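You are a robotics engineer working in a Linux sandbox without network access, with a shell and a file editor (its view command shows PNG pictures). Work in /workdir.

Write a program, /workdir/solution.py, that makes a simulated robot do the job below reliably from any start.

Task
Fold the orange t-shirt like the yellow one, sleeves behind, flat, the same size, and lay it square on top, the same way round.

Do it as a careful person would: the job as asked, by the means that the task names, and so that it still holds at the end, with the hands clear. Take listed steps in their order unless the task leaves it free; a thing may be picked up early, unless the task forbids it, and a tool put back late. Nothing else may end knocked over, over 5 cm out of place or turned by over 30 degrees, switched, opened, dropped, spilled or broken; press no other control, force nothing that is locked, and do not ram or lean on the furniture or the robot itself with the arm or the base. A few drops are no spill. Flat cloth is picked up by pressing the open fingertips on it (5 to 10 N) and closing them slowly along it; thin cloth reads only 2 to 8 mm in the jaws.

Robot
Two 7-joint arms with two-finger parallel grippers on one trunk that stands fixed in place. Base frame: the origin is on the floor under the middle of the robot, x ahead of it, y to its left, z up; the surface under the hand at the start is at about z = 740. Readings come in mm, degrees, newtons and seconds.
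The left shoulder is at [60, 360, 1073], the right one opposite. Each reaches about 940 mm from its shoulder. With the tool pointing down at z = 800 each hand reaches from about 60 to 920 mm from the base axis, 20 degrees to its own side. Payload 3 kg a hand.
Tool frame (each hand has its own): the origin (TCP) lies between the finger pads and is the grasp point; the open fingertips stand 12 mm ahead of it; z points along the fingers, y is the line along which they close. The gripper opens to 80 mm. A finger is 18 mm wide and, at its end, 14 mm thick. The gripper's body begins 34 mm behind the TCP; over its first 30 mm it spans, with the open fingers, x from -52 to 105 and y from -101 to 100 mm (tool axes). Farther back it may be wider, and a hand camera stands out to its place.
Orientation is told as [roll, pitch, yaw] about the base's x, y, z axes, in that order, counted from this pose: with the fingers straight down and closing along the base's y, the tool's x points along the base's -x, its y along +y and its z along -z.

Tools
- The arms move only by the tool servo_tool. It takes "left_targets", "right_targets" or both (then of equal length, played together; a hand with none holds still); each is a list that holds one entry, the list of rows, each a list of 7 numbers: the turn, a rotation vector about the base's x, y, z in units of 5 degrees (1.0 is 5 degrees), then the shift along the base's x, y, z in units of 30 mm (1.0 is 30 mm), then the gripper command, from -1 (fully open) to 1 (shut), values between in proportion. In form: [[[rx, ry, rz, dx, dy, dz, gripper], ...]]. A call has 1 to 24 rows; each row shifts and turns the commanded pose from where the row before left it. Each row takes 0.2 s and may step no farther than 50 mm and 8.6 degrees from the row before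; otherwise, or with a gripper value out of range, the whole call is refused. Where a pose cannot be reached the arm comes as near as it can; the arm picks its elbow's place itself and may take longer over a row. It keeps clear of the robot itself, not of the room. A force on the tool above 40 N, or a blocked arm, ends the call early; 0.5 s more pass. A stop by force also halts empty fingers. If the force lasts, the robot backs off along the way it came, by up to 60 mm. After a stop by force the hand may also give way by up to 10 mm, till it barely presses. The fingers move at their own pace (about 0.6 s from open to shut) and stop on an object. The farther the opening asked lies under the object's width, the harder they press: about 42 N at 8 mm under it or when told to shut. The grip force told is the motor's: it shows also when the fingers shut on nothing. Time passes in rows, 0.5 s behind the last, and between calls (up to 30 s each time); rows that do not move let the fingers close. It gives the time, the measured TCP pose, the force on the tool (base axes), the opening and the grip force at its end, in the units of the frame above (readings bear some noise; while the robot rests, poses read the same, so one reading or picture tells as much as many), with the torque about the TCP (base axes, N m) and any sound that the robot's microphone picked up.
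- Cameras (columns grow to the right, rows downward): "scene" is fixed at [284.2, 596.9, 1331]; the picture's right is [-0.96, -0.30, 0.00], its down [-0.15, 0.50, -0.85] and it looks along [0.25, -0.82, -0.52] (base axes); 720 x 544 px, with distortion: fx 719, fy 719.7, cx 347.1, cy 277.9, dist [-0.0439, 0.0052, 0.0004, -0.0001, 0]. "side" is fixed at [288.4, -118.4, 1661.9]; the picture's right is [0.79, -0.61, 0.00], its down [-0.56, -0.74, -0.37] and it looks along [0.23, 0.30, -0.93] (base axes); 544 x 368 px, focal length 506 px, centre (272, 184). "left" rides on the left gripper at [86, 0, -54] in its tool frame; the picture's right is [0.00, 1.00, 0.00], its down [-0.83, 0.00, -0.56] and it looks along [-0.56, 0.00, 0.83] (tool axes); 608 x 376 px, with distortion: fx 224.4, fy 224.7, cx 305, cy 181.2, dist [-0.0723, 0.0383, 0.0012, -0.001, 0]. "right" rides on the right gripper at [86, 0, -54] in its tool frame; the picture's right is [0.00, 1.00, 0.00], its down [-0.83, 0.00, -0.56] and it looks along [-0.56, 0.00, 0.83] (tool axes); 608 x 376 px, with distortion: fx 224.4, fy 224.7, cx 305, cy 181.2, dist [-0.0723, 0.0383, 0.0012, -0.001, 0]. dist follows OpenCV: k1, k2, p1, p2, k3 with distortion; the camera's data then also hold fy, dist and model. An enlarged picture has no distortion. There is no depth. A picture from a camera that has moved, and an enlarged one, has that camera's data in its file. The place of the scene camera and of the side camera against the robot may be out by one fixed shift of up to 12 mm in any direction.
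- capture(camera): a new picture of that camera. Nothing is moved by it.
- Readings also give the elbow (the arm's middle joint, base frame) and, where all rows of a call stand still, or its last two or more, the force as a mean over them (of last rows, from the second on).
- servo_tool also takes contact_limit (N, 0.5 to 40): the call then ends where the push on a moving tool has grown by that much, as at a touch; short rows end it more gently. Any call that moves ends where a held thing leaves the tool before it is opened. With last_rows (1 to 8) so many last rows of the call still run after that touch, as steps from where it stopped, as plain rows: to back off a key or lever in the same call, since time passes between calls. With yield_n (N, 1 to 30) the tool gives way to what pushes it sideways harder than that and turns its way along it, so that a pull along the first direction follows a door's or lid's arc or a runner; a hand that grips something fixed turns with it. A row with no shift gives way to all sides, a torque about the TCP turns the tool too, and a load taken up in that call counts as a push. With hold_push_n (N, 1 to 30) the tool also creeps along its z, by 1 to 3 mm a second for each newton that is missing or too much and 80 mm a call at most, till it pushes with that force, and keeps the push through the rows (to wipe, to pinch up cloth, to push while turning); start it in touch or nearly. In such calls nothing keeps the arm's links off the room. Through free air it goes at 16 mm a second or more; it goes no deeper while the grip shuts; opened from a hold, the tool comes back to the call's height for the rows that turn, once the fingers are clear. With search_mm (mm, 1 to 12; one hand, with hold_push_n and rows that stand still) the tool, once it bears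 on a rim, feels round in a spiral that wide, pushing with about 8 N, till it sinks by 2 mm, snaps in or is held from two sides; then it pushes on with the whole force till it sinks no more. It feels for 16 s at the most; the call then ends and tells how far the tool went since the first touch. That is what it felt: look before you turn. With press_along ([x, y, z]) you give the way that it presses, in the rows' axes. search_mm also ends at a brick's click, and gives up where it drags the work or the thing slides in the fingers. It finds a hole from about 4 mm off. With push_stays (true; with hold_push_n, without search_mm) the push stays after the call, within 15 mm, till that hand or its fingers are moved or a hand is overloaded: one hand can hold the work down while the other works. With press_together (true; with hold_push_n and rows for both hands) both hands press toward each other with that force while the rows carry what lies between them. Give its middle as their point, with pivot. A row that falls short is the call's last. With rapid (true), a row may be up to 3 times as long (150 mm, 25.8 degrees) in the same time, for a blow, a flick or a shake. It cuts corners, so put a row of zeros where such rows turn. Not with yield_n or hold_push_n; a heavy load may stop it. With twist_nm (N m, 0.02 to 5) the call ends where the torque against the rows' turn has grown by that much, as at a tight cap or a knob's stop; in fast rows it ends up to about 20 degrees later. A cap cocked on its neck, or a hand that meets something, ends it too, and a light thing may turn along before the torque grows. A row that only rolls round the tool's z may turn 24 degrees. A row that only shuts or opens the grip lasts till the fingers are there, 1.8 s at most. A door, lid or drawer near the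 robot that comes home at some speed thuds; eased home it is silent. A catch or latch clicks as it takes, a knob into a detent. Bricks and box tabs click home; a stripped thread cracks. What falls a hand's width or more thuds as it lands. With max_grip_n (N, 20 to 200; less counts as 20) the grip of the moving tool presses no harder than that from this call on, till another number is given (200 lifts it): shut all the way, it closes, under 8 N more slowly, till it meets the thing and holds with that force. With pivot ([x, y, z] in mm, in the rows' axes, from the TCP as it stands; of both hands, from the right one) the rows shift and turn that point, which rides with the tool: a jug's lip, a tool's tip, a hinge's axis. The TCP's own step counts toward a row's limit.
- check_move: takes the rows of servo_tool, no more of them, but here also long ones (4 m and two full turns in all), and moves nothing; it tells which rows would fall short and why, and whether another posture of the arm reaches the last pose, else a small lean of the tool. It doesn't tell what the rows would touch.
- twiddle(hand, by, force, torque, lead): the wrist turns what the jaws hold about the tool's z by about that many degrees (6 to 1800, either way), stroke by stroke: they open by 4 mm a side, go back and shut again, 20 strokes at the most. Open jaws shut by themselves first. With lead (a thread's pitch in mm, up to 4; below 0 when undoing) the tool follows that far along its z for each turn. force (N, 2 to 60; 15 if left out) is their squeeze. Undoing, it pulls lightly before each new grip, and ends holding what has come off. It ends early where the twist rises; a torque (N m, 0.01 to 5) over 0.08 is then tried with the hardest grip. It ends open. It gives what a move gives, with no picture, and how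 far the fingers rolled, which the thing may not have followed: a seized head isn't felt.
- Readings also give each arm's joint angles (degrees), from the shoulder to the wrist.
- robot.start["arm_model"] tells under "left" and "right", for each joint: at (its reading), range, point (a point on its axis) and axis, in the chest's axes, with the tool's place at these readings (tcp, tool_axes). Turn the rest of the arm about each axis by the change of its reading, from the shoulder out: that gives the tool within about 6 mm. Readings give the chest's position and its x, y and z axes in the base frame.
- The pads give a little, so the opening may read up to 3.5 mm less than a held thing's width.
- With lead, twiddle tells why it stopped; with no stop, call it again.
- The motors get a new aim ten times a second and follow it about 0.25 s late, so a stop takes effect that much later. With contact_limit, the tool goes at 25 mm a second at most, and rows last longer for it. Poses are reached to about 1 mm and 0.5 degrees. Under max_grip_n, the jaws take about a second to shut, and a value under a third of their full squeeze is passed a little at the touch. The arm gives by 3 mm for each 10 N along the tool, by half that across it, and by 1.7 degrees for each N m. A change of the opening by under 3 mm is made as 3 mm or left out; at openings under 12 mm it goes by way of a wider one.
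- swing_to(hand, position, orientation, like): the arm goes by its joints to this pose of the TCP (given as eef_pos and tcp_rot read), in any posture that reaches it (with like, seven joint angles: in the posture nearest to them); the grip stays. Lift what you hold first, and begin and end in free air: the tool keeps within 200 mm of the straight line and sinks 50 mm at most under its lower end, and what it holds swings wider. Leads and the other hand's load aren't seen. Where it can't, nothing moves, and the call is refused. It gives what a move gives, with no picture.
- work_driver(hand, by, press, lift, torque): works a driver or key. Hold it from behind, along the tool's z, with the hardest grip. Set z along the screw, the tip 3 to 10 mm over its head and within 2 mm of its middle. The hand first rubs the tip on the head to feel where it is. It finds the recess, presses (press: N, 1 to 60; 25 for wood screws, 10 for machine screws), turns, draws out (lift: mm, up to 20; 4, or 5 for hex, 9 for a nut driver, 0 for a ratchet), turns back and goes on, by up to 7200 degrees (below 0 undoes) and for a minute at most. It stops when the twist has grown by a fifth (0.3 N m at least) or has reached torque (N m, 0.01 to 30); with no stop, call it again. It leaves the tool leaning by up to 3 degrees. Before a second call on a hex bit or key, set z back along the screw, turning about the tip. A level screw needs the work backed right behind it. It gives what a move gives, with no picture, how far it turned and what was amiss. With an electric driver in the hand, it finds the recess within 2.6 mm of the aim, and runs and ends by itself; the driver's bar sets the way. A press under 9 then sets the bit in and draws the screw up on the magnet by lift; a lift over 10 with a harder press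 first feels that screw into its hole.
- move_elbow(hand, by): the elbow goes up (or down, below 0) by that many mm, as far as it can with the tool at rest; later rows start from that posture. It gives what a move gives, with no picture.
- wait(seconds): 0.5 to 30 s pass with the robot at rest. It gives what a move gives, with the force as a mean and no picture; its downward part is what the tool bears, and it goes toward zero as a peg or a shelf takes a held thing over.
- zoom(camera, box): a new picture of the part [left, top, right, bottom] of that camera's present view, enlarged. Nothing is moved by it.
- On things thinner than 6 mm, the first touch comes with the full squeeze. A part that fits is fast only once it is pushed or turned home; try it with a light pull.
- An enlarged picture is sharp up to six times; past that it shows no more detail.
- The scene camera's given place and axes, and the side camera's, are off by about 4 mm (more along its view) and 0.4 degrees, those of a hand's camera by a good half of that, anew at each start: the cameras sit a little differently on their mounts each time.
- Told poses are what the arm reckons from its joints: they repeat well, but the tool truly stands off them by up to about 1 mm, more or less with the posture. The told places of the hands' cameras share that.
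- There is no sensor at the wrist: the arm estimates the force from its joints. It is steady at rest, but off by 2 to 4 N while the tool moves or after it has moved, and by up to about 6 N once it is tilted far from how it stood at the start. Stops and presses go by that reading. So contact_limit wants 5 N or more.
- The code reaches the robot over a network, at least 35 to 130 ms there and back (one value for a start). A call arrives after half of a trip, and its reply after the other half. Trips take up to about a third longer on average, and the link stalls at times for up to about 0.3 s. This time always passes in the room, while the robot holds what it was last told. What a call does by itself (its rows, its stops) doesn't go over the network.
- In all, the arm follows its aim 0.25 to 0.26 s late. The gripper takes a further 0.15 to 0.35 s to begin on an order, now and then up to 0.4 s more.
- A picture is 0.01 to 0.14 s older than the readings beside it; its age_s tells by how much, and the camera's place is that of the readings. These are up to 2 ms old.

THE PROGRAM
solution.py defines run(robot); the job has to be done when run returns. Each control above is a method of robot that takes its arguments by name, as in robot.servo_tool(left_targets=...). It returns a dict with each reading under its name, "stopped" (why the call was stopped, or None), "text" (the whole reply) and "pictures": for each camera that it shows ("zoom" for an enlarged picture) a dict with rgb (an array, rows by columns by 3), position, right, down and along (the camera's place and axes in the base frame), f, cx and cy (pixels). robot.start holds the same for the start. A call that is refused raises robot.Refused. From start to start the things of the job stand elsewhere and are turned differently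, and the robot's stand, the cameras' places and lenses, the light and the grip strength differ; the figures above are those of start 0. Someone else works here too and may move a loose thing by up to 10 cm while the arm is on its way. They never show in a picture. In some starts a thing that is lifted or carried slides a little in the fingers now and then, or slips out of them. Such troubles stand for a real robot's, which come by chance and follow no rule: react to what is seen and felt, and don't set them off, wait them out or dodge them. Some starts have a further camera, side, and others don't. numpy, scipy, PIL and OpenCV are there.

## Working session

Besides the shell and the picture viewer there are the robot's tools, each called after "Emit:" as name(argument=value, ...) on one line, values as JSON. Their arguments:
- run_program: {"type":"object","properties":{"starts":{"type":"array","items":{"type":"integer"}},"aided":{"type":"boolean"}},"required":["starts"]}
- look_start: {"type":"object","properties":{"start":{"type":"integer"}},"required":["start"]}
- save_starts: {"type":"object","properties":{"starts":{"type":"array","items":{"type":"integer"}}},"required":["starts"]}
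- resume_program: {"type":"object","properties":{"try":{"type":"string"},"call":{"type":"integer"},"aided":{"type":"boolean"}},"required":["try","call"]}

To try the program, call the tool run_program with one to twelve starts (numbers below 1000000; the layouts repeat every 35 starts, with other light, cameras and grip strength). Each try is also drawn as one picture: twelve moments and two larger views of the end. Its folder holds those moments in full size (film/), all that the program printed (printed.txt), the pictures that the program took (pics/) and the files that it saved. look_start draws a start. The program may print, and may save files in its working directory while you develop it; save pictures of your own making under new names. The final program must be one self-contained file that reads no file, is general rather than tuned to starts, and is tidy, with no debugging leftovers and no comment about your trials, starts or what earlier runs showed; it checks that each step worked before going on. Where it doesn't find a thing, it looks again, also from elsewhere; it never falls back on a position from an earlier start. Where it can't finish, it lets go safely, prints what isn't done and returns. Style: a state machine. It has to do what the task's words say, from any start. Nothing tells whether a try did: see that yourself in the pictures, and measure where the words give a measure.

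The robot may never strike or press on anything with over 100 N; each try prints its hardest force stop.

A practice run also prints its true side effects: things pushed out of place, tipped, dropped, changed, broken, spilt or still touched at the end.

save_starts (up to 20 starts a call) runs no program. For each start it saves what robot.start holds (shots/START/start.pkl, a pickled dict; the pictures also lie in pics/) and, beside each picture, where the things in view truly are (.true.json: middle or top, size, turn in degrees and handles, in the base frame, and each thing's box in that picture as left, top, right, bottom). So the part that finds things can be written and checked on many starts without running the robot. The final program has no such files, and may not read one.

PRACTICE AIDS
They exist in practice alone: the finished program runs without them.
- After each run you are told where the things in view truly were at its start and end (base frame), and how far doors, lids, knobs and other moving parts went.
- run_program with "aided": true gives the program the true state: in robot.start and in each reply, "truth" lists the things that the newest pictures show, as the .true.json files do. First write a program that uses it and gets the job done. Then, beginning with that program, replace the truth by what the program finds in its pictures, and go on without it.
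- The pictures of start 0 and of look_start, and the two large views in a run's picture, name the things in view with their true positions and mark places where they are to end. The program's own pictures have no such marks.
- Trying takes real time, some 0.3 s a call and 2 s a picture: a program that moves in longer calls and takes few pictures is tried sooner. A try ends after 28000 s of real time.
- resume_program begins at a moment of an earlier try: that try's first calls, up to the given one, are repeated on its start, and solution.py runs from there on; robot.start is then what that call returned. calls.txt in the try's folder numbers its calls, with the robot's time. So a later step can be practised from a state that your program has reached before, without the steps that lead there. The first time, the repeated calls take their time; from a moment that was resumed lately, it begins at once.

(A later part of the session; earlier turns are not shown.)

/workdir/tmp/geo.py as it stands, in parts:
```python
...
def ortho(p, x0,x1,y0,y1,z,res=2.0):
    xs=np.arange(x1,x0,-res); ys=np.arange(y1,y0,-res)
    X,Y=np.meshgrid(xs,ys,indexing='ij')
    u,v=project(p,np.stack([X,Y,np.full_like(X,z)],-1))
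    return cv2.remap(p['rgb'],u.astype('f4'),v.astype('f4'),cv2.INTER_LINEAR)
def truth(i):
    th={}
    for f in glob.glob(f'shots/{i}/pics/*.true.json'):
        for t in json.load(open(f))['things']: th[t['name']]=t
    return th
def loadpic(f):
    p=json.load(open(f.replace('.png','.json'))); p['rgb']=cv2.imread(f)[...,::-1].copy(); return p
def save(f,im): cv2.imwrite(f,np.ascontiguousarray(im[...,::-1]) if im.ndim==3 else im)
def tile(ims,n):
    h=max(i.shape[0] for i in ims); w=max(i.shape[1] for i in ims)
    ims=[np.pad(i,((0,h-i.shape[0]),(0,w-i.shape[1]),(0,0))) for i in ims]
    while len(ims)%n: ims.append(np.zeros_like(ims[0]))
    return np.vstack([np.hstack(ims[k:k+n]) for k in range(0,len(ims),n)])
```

View /workdir/tmp/a.png

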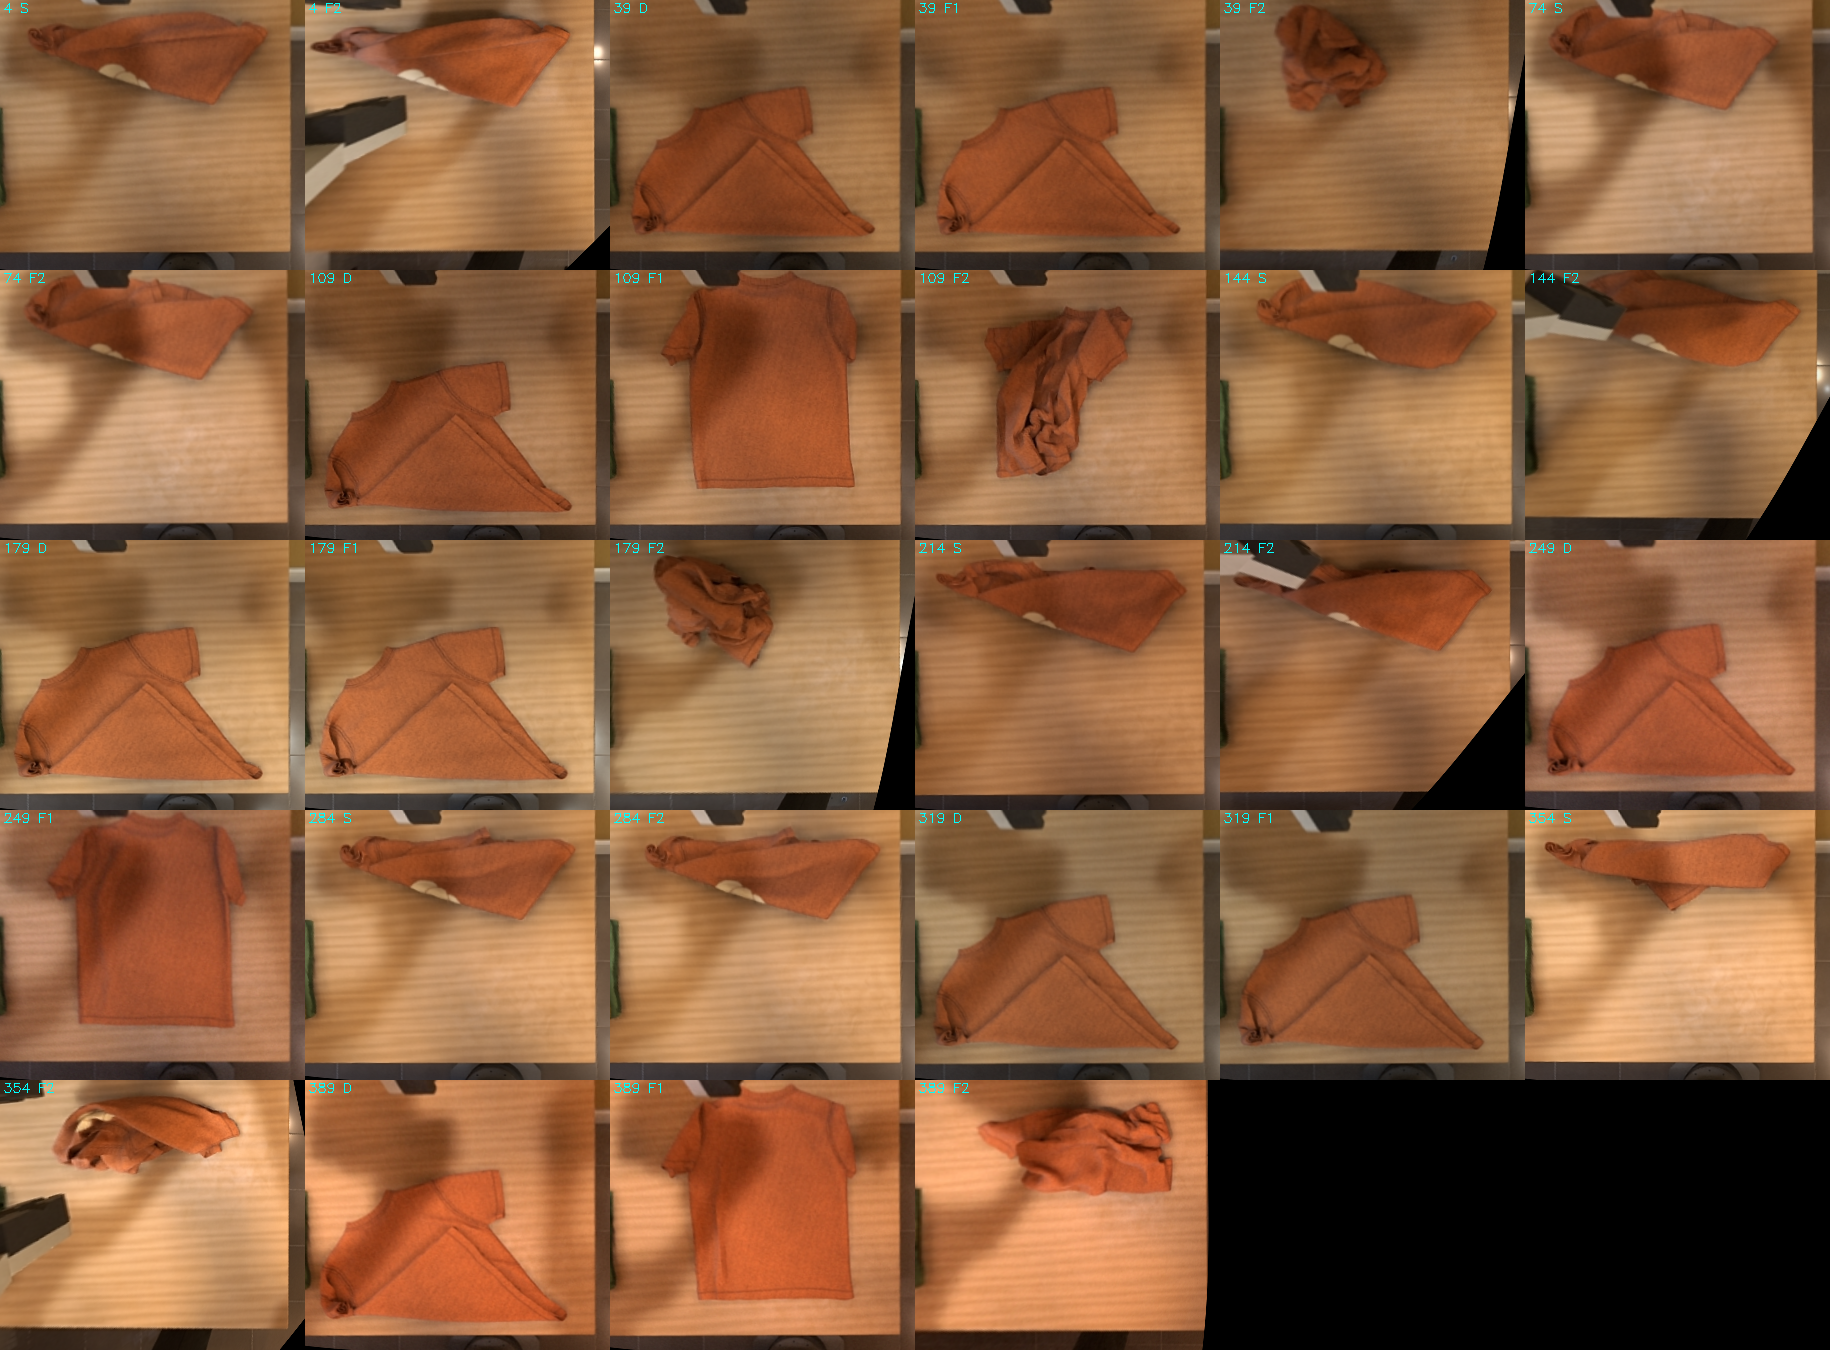

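```bash
cd /workdir; ls; ls tmp runs | head -80; cat tmp/lib1.py
```

```text
pics
runs
shots
solution.py
start0
tmp
runs:
002_start1
004_start0
005_start0
005_start2
005_start4
005_start6
006_start109
006_start144
006_start179
006_start214
006_start249
006_start39
006_start4
006_start74
007_start109
007_start144
007_start179
007_start214
007_start249
007_start284
007_start319
007_start354
007_start389
007_start39
007_start4
007_start74
008_start109
008_start144
008_start179
008_start214
008_start249
008_start284
008_start319
008_start354
008_start389
008_start39
008_start4
008_start74

tmp:
a.png
c1.py
geo.py
lib0.py
lib1.py
looks.py
m1.png
m1.py
m2.png
ov.py
show.py
import time, json, pickle, os, re
import numpy as np
from scipy.spatial.transform import Rotation as Rot, Slerp
HANDS=('left','right')
LOG=open('log.txt','w')
def P(*a): print(*a,file=LOG,flush=True)
def rot(r=0,p=0,y=0): return Rot.from_euler('xyz',[r,p,y],degrees=True)
def V(*a): return np.array(a,float)
def gcmd(w): return float(np.clip(1-w/40,-1,1))
class B:
    def __init__(s,robot):
        s.r=robot; s.last=robot.start; s.t0=time.time(); s.T=None
        s.g={h:(gcmd(robot.start[h+'_width']) if robot.start[h+'_width']>20 else 1.0) for h in HANDS}
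        s.p={}; s.R={}
        for h in HANDS: s.sync(h)
        s.note(robot.start)
    def note(s,r):
        for t in r.get('truth',[]) or []:
            if 'orange' in t['name']: s.T=t
            if 'yellow' in t['name']: s.Y=t
    def sync(s,h): s.p[h]=s.pos(h); s.R[h]=s.ori(h)
    def pos(s,h): return np.array(s.last[h+'_eef_pos'],float)
    def ori(s,h): return rot(*s.last[h+'_tcp_rot'])
    def log(s,tag=''):
        l=s.last
        P(f"[{tag}] t={l['t']} real={time.time()-s.t0:.0f} stop={(l['stopped'] or '')[:60]}",*[f"\n    {h} {l[h+'_eef_pos']} {l[h+'_tcp_rot']} F{l[h+'_ft_force']} w{l[h+'_width']} gf{l[h+'_gripper_force']}" for h in HANDS])
        if s.T: P('    own',np.array(s.T['own_corners'],int).tolist(),'neck',s.T['neck'],'open',s.T['lies_open'],'top',s.T['top_z'])
    def go(s,*ways,**kw):
        """ways: dicts with left/right=(p,R,g) (None keeps), step, n"""
        hands=[h for h in HANDS if any(h in w for w in ways)]
        rows={h:[] for h in hands}
        for w in ways:
            n=w.get('n',1); d={}
            for h in hands:
                p,R,g=(list(w.get(h,()))+[None]*3)[:3]
                p=s.p[h] if p is None else np.array(p,float); R=s.R[h] if R is None else R; g=s.g[h] if g is None else g
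                dp=p-s.p[h]; dr=(R*s.R[h].inv()).as_rotvec(degrees=True)
                d[h]=(dp,dr,s.g[h],g); s.p[h]=p; s.R[h]=R; s.g[h]=g
                n=max(n,int(np.ceil(np.linalg.norm(dp)/w.get('step',48))),int(np.ceil(np.linalg.norm(dr)/w.get('astep',8.4))))
            for h,(dp,dr,g0,g1) in d.items():
                rows[h]+=[[*map(float,dr/n/5),*map(float,dp/n/30),float(g0+(g1-g0)*(k+1)/n)] for k in range(n)]
        N=len(rows[hands[0]])
        for k in range(0,N,24):
            s.last=s.r.servo_tool(**{h+'_targets':[v[k:k+24]] for h,v in rows.items()},**kw)
            s.note(s.last)
            if s.last['stopped'] or 'short' in s.last['text']:
                P('!!',[l for l in s.last['text'].split('\n') if not re.match(r'(t:|left_|right_|chest|left j|right j)',l)])
                for h in hands: s.sync(h)
                break
        else:
            for h in hands:
                if np.linalg.norm(s.pos(h)-s.p[h])>15: P('?? off',h,s.pos(h),s.p[h],s.last['text'][:300])
        if 'hold_push_n' in kw:
            for h in hands: s.sync(h)
        return s.last
    def cap(s,c):
        r=s.r.capture(camera=c); s.note(r)
        return r['pictures'][c]
    def zoom(s,c,box):
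        return s.r.zoom(camera=c,box=[int(x) for x in box])['pictures']['zoom']
    def own(s): return np.array(s.T['own_corners'],float)

    def pinch(s,tg,w=44,z=750.5,mode=0):
        """tg: hand -> (xy,R)"""
        s.go({h:([*p,max(820,z+60)],R,gcmd(w)) for h,(p,R) in tg.items()},{h:([*p,z+22],) for h,(p,R) in tg.items()},{**{h:([*p,z],) for h,(p,R) in tg.items()},'n':3})
        s.log('down')
        if mode==0: s.go({h:(None,None,1) for h in tg})
        else: s.go({**{h:([*p,z-0.5],None,1) for h,(p,R) in tg.items()},'n':5},{**{h:() for h in tg},'n':1})
        s.log('pinched')
    def look(s,c,tag,up=None):
        ways=[]
        if up: ways.append({h:(s.p[h]+V(0,0,70),) for h in up})
        s.go(*ways,dict(left=([c[0]+10,c[1]+170,1150],rot(0,18,0),-1),right=([c[0]+10,c[1]-170,1150],rot(0,18,0),-1)))
        ps=[s.cap('left'),s.cap('right')]; s.log(tag)
        LOOKS.append((tag,ps,s.T)); pickle.dump(LOOKS,open('looks.pkl','wb'))
LOOKS=[]
def fit_rigid(src,dst):
    src=np.array(src,float); dst=np.array(dst,float); a=src.mean(0); b=dst.mean(0)
    U,_,Vt=np.linalg.svd((dst-b).T@(src-a)); M=U@Vt
    return M,b-M@a
def yaw_of(v,near):
    y=np.degrees(np.arctan2(v[1],v[0]))-90
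    return y+180*np.round((near-y)/180)

def unit(v): v=np.array(v,float); return v/np.linalg.norm(v)
```

```bash
cd /workdir; cat tmp/geo.py tmp/looks.py tmp/show.py; tail -n +150 solution.py
```

```text
import numpy as np, cv2, pickle, json, glob
def project(p, P):
    P=np.asarray(P,float); d=P-np.asarray(p['position'])
    x=d@np.asarray(p['right']); y=d@np.asarray(p['down']); z=d@np.asarray(p['along'])
    ok=z>1
    z=np.where(ok,z,1); x=x/z; y=y/z
    r2=x*x+y*y
    if 'dist' in p and p['dist'] is not None:
        k1,k2,p1,p2,k3=p['dist']
        s=1+k1*r2+k2*r2*r2+k3*r2**3
        x,y=x*s+2*p1*x*y+p2*(r2+2*x*x), y*s+p1*(r2+2*y*y)+2*p2*x*y
    u=p['f']*x+p['cx']; v=p.get('fy',p['f'])*y+p['cy']
    u=np.where(ok&(r2<4),u,-1e4)
    return u,v
def ortho(p, x0,x1,y0,y1,z,res=2.0):
    xs=np.arange(x1,x0,-res); ys=np.arange(y1,y0,-res)
    X,Y=np.meshgrid(xs,ys,indexing='ij')
    u,v=project(p,np.stack([X,Y,np.full_like(X,z)],-1))
    return cv2.remap(p['rgb'],u.astype('f4'),v.astype('f4'),cv2.INTER_LINEAR)
def truth(i):
    th={}
    for f in glob.glob(f'shots/{i}/pics/*.true.json'):
        for t in json.load(open(f))['things']: th[t['name']]=t
    return th
def loadpic(f):
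    p=json.load(open(f.replace('.png','.json'))); p['rgb']=cv2.imread(f)[...,::-1].copy(); return p
def save(f,im): cv2.imwrite(f,np.ascontiguousarray(im[...,::-1]) if im.ndim==3 else im)
def tile(ims,n):
    h=max(i.shape[0] for i in ims); w=max(i.shape[1] for i in ims)
    ims=[np.pad(i,((0,h-i.shape[0]),(0,w-i.shape[1]),(0,0))) for i in ims]
    while len(ims)%n: ims.append(np.zeros_like(ims[0]))
    return np.vstack([np.hstack(ims[k:k+n]) for k in range(0,len(ims),n)])
import sys; sys.path.insert(0,'/workdir/tmp')
from geo import *
import re
run=sys.argv[1]; tags=sys.argv[2].split(','); n=int(sys.argv[3]); res=float(sys.argv[4]) if len(sys.argv)>4 else 2
box=eval(sys.argv[5]) if len(sys.argv)>5 else (340,840,-380,230)
ims=[]
for d in sorted(glob.glob(f'runs/{run}_start*'),key=lambda s:int(s.split('start')[1])):
    try: L=pickle.load(open(d+'/looks.pkl','rb'))
    except Exception: continue
    for tag,ps,T in L:
        if tag in tags:
            o=ortho(ps[-1],*box,748,res); cv2.putText(o,d.split('start')[1]+' '+tag,(3,12),0,.45,(0,255,255)); ims.append(o)
save('tmp/a.png',tile(ims,n))
import sys; sys.path.insert(0,'/workdir/tmp')
from geo import *
import os
d=sys.argv[1]; pat=sys.argv[2] if len(sys.argv)>2 else '*'; n=int(sys.argv[3]) if len(sys.argv)>3 else 3; sc=float(sys.argv[4]) if len(sys.argv)>4 else 1
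fs=[]
for q in pat.split(','): fs+=glob.glob(f'{d}/{q}.png')
ims=[]
for f in sorted(set(fs)):
    im=cv2.imread(f)[...,::-1].copy()
    if sc!=1: im=cv2.resize(im,None,fx=sc,fy=sc,interpolation=cv2.INTER_AREA)
    cv2.putText(im,(f.split('/')[1]+' ' if '*' in d else '')+os.path.basename(f)[:-4],(5,15),0,0.5,(0,255,255),1); ims.append(im)
save('/workdir/tmp/a.png',tile(ims,n))
        ways=[]
        for ph in (45,90,135,180):
            w={'step':30}
            for h,(g,cd,e) in items.items():
                f=(1-np.cos(np.radians(ph)))/2; r=np.linalg.norm(e-g)/2
                w[h]=([*W(*(g+(e-g)*f)),757+0.85*r*np.sin(np.radians(ph))+18*ph/180],)
            ways.append(w)
        b.go(*ways,{h:(None,None,gcmd(30)) for h in items},{h:(b.p[h]*0+V(*W(*items[h][2]),850),) for h in items}); b.log('folded')
    park=dict(left=([550,yc+330,950],rot()),right=([550,yc-330,950],rot()))
    if order in 'AB':
        b.go(dict(right=park['right'])); fold(dict(left=sleeve(1))); b.go(dict(left=park['left'])); fold(dict(right=sleeve(-1)))
        b.look([600,yc],'sleeves')
        if order=='A':
            b.go(dict(right=park['right'])); fold(dict(left=hem(1))); b.go(dict(left=park['left'])); fold(dict(right=hem(-1)))
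            b.look([600,yc],'strip')
    else:
        fold(dict(left=sleeve(1),right=hem(1)) if order=='C' else dict(right=sleeve(1),left=hem(1)))
        b.go(dict(left=(b.p['left']+V(0,150,60),),right=(b.p['right']+V(0,-150,60),)))
        b.look([600,yc],'sleeves')
        fold(dict(right=sleeve(-1),left=hem(-1)) if order=='C' else dict(left=sleeve(-1),right=hem(-1)))
        b.go(dict(left=(b.p['left']+V(0,150,60),),right=(b.p['right']+V(0,-150,60),)))
        b.look([600,yc],'strip')
    # tail
    b.go(dict(right=park['right']))
    o=b.own(); hd=max(UD(o[0])[1],UD(o[1])[1]); hd=min(hd,432)
    wide=var%2==0
    g=V(0,hd-(16 if wide else 28)); Rt=rot(0,0,yaw_of(u if wide else d,-20))
    b.pinch(dict(left=(W(*g),Rt)),80 if wide else 50,z=756 if wide else 751)
    e=V(0,2*222-g[1]+20); r=(g[1]-e[1])/2
    b.go(*[dict(left=([*W(*(g+(e-g)*(1-np.cos(np.radians(ph)))/2)),760+0.85*r*np.sin(np.radians(ph))+35*ph/180],),step=35) for ph in (36,72,108,144,180)],dict(left=(None,None,gcmd(50))))
    b.look([650,yc],'packet',up=['left'])
    b.go(dict(right=park['right']))
    b.pinch(dict(left=(W(0,222-22),rot(0,0,yaw_of(d,90)))),70,z=765)
    Y=b.Y; ya=np.radians(Y['yaw']+90); pd=V(np.cos(ya),np.sin(ya),0); pc=V(*Y['centre'][:2],0)
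    Rp=rot(0,0,np.degrees(ya)-90)
    b.go(dict(left=([*W(0,120),900],)),dict(left=([*W(0,50),1030],)),dict(left=([600,150,1040],rot(0,0,0))),dict(left=(pc+pd*125+V(0,0,1040),Rp)),dict(left=(),n=4)); b.cap('right'); b.cap('side'); b.log('over')
    b.go(dict(left=(pc+pd*115+V(0,0,990),),step=25),dict(left=(pc-pd*95+V(0,0,815),),step=25),dict(left=(None,None,gcmd(50))))
    b.look([pc[0],pc[1]-120],'placed',up=['left'])
```

```bash
cd /workdir; sed -n 85,150p solution.py; python3 tmp/looks.py 008 F1,sleeves,strip,packet,placed 6 2.5
```

```text
def unit(v): v=np.array(v,float); return v/np.linalg.norm(v)
VAR=[('S','A','axis'),('D','A','cuff'),('S','B','axis'),('D','B','cuff'),('S','C','axis'),('D','X','axis'),('S','A','cuff'),('d','A','axis'),('S','B','cuff'),('d','C','lat'),('S','X','cuff'),('D','A','lat')]
def run(robot):
    b=B(robot)
    var=int(re.search(r'start(\d+)',os.getcwd()).group(1))//35%12
    path,order,sd=VAR[var]; P(var,VAR[var]); print(var,VAR[var])
    yc=-75; near=370; OPEN=gcmd(36)
    T=b.T
    c=np.array(T['centre']); q=np.array(T['corners']); 
    p=q[np.argmax(q[:,0])]; g=p[:2]+unit((c-p)[:2])*20
    b.go(dict(right=([520,-400,1050],rot(0,-30,45))))
    b.pinch(dict(left=(g,rot())),50,z=752)
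    b.go(dict(left=([*g,900],)),dict(left=([560,20,1400],rot(0,0,-90)),right=([560,-260,1020],rot(0,-50,90))),dict(left=(),n=5)); b.cap('right'); b.log('lift')
    k=3 if path=='S' else 0
    R=rot(0,-70,90); z=R.apply([0,0,-1])
    t=b.own()[k]+V(0,0,18)
    b.go(dict(right=(t-z*110,R))); b.cap('right')
    t=b.own()[k]+V(0,0,18)
    b.go(dict(right=(t+z*5,R),step=30),dict(right=(None,None,1))); b.cap('right'); b.log('gripped')
    RL,RR=rot(0,0,-90),rot(0,0,90)
    def two(x,z,w,**kw): return dict(left=([x,yc+w/2,z],RL),right=([x,yc-w/2,z],RR),**kw)
    rel=dict(left=(None,None,OPEN),right=(None,None,OPEN))
    if path=='S':
        b.go(two(450,1150,380),two(430,1100,420)); b.log('stretch')
        b.go(two(790,768,415),rel); b.look([600,yc],'S',up=HANDS)
    else:
        b.go(two(700,1130,380),two(780,1070,445)); b.log('stretch')
        b.go(two(430,768,440),rel); b.look([600,yc],'D',up=HANDS)
        o=b.own(); M,t=fit_rigid([(160,430),(247,105),(0,18)],[o[0,:2],o[3,:2],b.T['neck'][:2]])
        a=np.degrees(np.arctan2(-M[1,1],-M[0,1])); su=[80,105][var//2%2]; dd=(su-52)*0.45+27
        P('a',a,su)
        b.pinch(dict(left=(t+M@V(-su,dd),rot(0,0,-90+a)),right=(t+M@V(su,dd),rot(0,0,90+a))))
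        b.go(dict(left=(b.p['left']+V(0,0,150),),right=(b.p['right']+V(0,0,150),)),two(near-20,1190,2*su+4),dict(left=(),n=2)); b.cap('scene'); b.cap('side'); b.log('hang')
        b.go(two(near+20,1140,2*su+4),two(near+440,768,2*su+4),rel); b.look([600,yc],'F1',up=HANDS)
    held=False
    if path!='d':
        o=b.own(); hl,hr=o[1,:2],o[0,:2]; u=unit(hl-hr); d=V(u[1],-u[0]); a=np.degrees(np.arctan2(d[1],d[0]))
        if order=='B':
            RL,RR=rot(0,0,0),rot(0,0,0); iu,idd=26,14
        else: iu,idd=16,28
        w=np.linalg.norm(hl-hr); w=318-2*iu
        b.pinch(dict(left=(hl-u*iu+d*idd,rot(0,0,a)*RL),right=(hr+u*iu+d*idd,rot(0,0,a)*RR)))
        if order=='B': w-=30
        b.go(dict(left=(b.p['left']+V(0,0,150),),right=(b.p['right']+V(0,0,150),)),two(near+470,1200,w),dict(left=(),n=2)); b.cap('scene'); b.cap('side'); b.log('hang')
        b.go(two(near+470,1160,w),two(near+50,768,w)); b.log('laid')
        if order=='B':
            b.go(dict(left=([near+45,yc+90,800],)),dict(left=([near+45,yc+50,775],)),dict(left=(None,None,gcmd(24))),dict(left=([near+45,yc+50,830],)),dict(left=([near+45,yc+250,900],)))
            b.go(dict(right=([near+45,yc-90,800],)),dict(right=([near+45,yc-50,775],)),dict(right=(None,None,gcmd(24))))
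        else: b.go(rel)
        b.look([600,yc],'F2',up=HANDS)
    o=b.own(); nk=V(*b.T['neck'][:2]); hm=(o[0,:2]+o[1,:2])/2; d=unit(hm-nk); u=V(d[1],-d[0]); top=nk-d*18
    def W(uu,dd): return top+u*uu+d*dd
    def UD(p): return V((p[:2]-top)@u,(p[:2]-top)@d)
    F=88
    def sleeve(s):
        tip=UD(b.own()[2 if s>0 else 3]); ax=unit(tip-V(s*132,38)); cf=V(-ax[1],ax[0])*s
        g=tip+cf*45-ax*(14 if sd=='cuff' else 26)
        cd={'cuff':cf,'axis':ax,'lat':V(1,0)}[sd]
        return g,u*cd[0]+d*cd[1],V(s*(2*F-abs(g[0])+12),[138,138,138][0])
    def hem(s):
        c=UD(b.own()[1 if s>0 else 0]); g=c+V(-s*20,-16)
        return g,u,V(s*(2*F-abs(g[0])+14),g[1])
    def fold(items):
        Rs={h:rot(0,0,yaw_of(v[1],0)) for h,v in items.items()}
        b.pinch({h:(W(*v[0]),Rs[h]) for h,v in items.items()})
        ways=[]
```

View /workdir/tmp/a.png

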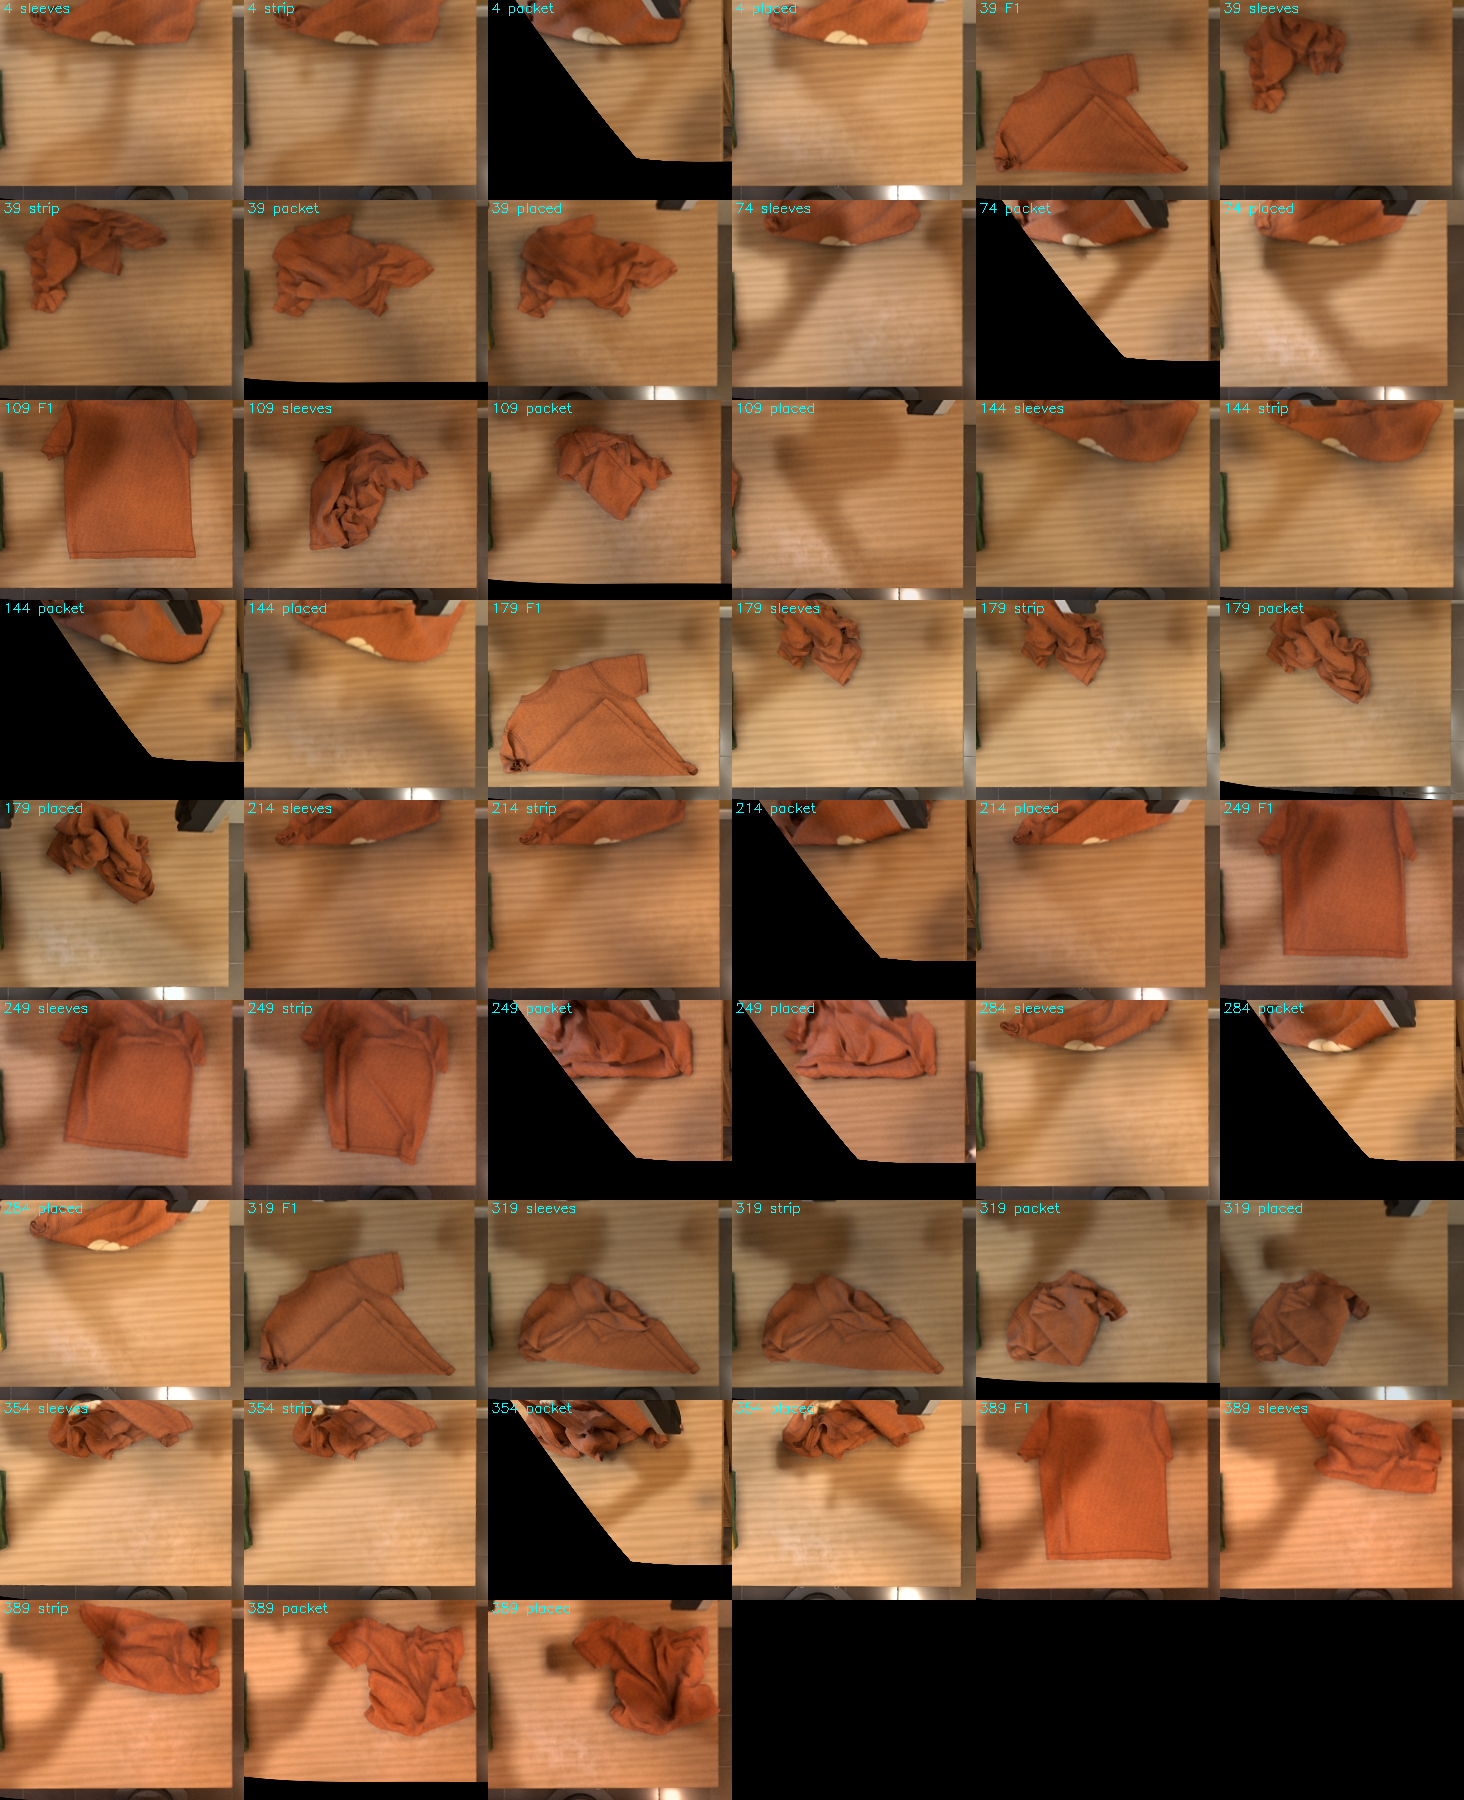

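View /workdir/start0/pics/000_scene.png

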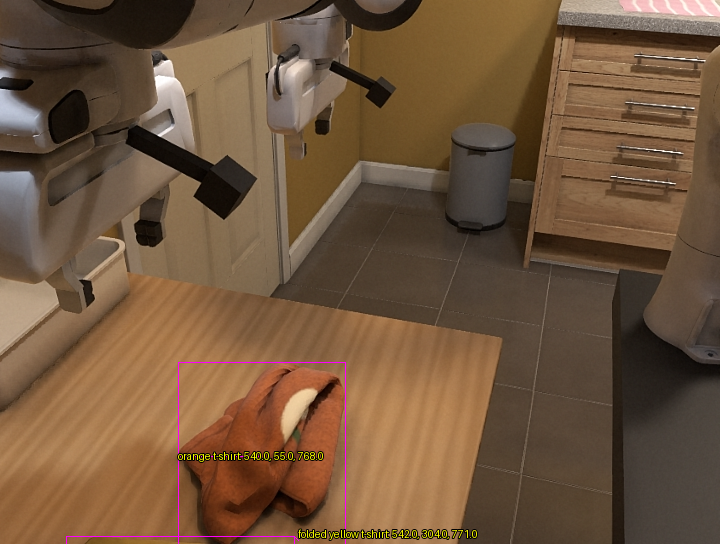

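```bash
cd /workdir; cat runs/008_start249/calls.txt | cut -c1-110; python3 - <<'E'
import sys; sys.path.insert(0,'tmp')
from geo import *
L=pickle.load(open('runs/008_start249/looks.pkl','rb'))
ims=[]
for tag,ps,T in L:
    if tag in('D','F1','sleeves','strip'):
        ims.append(ps[1]['rgb'][::-1,::-1]); print(tag,T['own_corners'],T['neck'])
p=loadpic('start0/pics/000_left.png'); ims.append(p['rgb'][::-1,::-1])
ims.append(ortho(p,380,700,100,500,782,0.8))
save('tmp/a.png',tile(ims,2))
print(json.dumps(truth(0))[:2500])
E
```

```text
1 2.0 s servo_tool
2 4.7 s servo_tool
3 6.7 s servo_tool
4 11.0 s servo_tool
5 11.1 s capture
6 12.4 s servo_tool
7 12.5 s capture
8 15.4 s servo_tool
9 15.5 s capture
10 18.8 s servo_tool
11 26.3 s servo_tool
12 29.8 s servo_tool
13 29.8 s capture
14 29.9 s capture
15 34.5 s servo_tool
16 40.0 s servo_tool
17 43.7 s servo_tool
18 43.8 s capture
19 43.8 s capture
20 47.7 s servo_tool
21 50.9 s servo_tool
22 51.0 s capture
23 51.0 s capture
24 52.8 s servo_tool
25 55.9 s servo_tool
26 61.5 s servo_tool
27 63.8 s servo_tool
28 66.9 s servo_tool
29 70.3 s servo_tool
30 75.8 s servo_tool
31 78.2 s servo_tool
32 80.8 s servo_tool
33 80.8 s capture
34 80.9 s capture
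35 82.8 s servo_tool
36 85.8 s servo_tool
37 87.9 s servo_tool
38 91.4 s servo_tool
39 93.3 s servo_tool
40 95.9 s servo_tool
41 98.0 s servo_tool
42 100.4 s servo_tool
43 103.3 s servo_tool
44 103.3 s capture
45 103.4 s capture
46 105.2 s servo_tool
47 108.7 s servo_tool
48 114.3 s servo_tool
49 118.5 s servo_tool
50 120.7 s servo_tool
51 120.8 s capture
52 120.8 s capture
53 121.6 s servo_tool
54 127.2 s servo_tool
55 128.6 s servo_tool
56 129.3 s servo_tool
57 129.4 s capture
58 129.5 s capture
59 132.0 s servo_tool
60 133.1 s servo_tool
61 133.2 s capture
62 133.2 s capture
D [[416.0, -309.0, 743.0], [597.0, -72.0, 752.0], [425.0, 147.0, 764.0], [710.0, -142.0, 742.0]] [621.0, 97.0, 742.0]
F1 [[442.0, -237.0, 742.0], [449.0, 69.0, 748.0], [735.0, 86.0, 749.0], [755.0, -202.0, 745.0]] [862.0, -84.0, 742.0]
sleeves [[442.0, -237.0, 742.0], [482.0, 69.0, 748.0], [744.0, 39.0, 755.0], [745.0, -228.0, 748.0]] [827.0, -140.0, 742.0]
strip [[427.0, -187.0, 742.0], [474.0, -7.0, 755.0], [743.0, 41.0, 754.0], [733.0, -233.0, 747.0]] [828.0, -140.0, 742.0]
{"orange t-shirt": {"name": "orange t-shirt", "centre": [540.0, 55.0, 768.0], "corners": [[532.0, 188.0, 743.0], [459.0, 87.0, 760.0], [557.0, -55.0, 765.0], [637.0, 89.0, 742.0]], "top_z": 814.0, "own_corners": [[545.0, 98.0, 742.0], [528.0, 29.0, 741.0], [608.0, 72.0, 751.0], [575.0, 125.0, 741.0]], "lies_open": 0.19, "neck": [578.0, 108.0, 754.0], "box": [111, 9, 287, 132]}, "folded yellow t-shirt": {"name": "folded yellow t-shirt", "centre": [542.0, 304.0, 771.0], "size": [189.0, 229.0, 21.0], "yaw": -78.0, "tilt": 0, "foot_top_z": [761.0, 782.0], "box": [291, -14, 429, 148]}, "folded green t-shirt": {"name": "folded green t-shirt", "centre": [555.0, 305.0, 750.0], "size": [189.0, 229.0, 21.0], "yaw": -81.0, "tilt": 0, "foot_top_z":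 [738.0, 762.0], "box": [292, 17, 390, 146]}}
```

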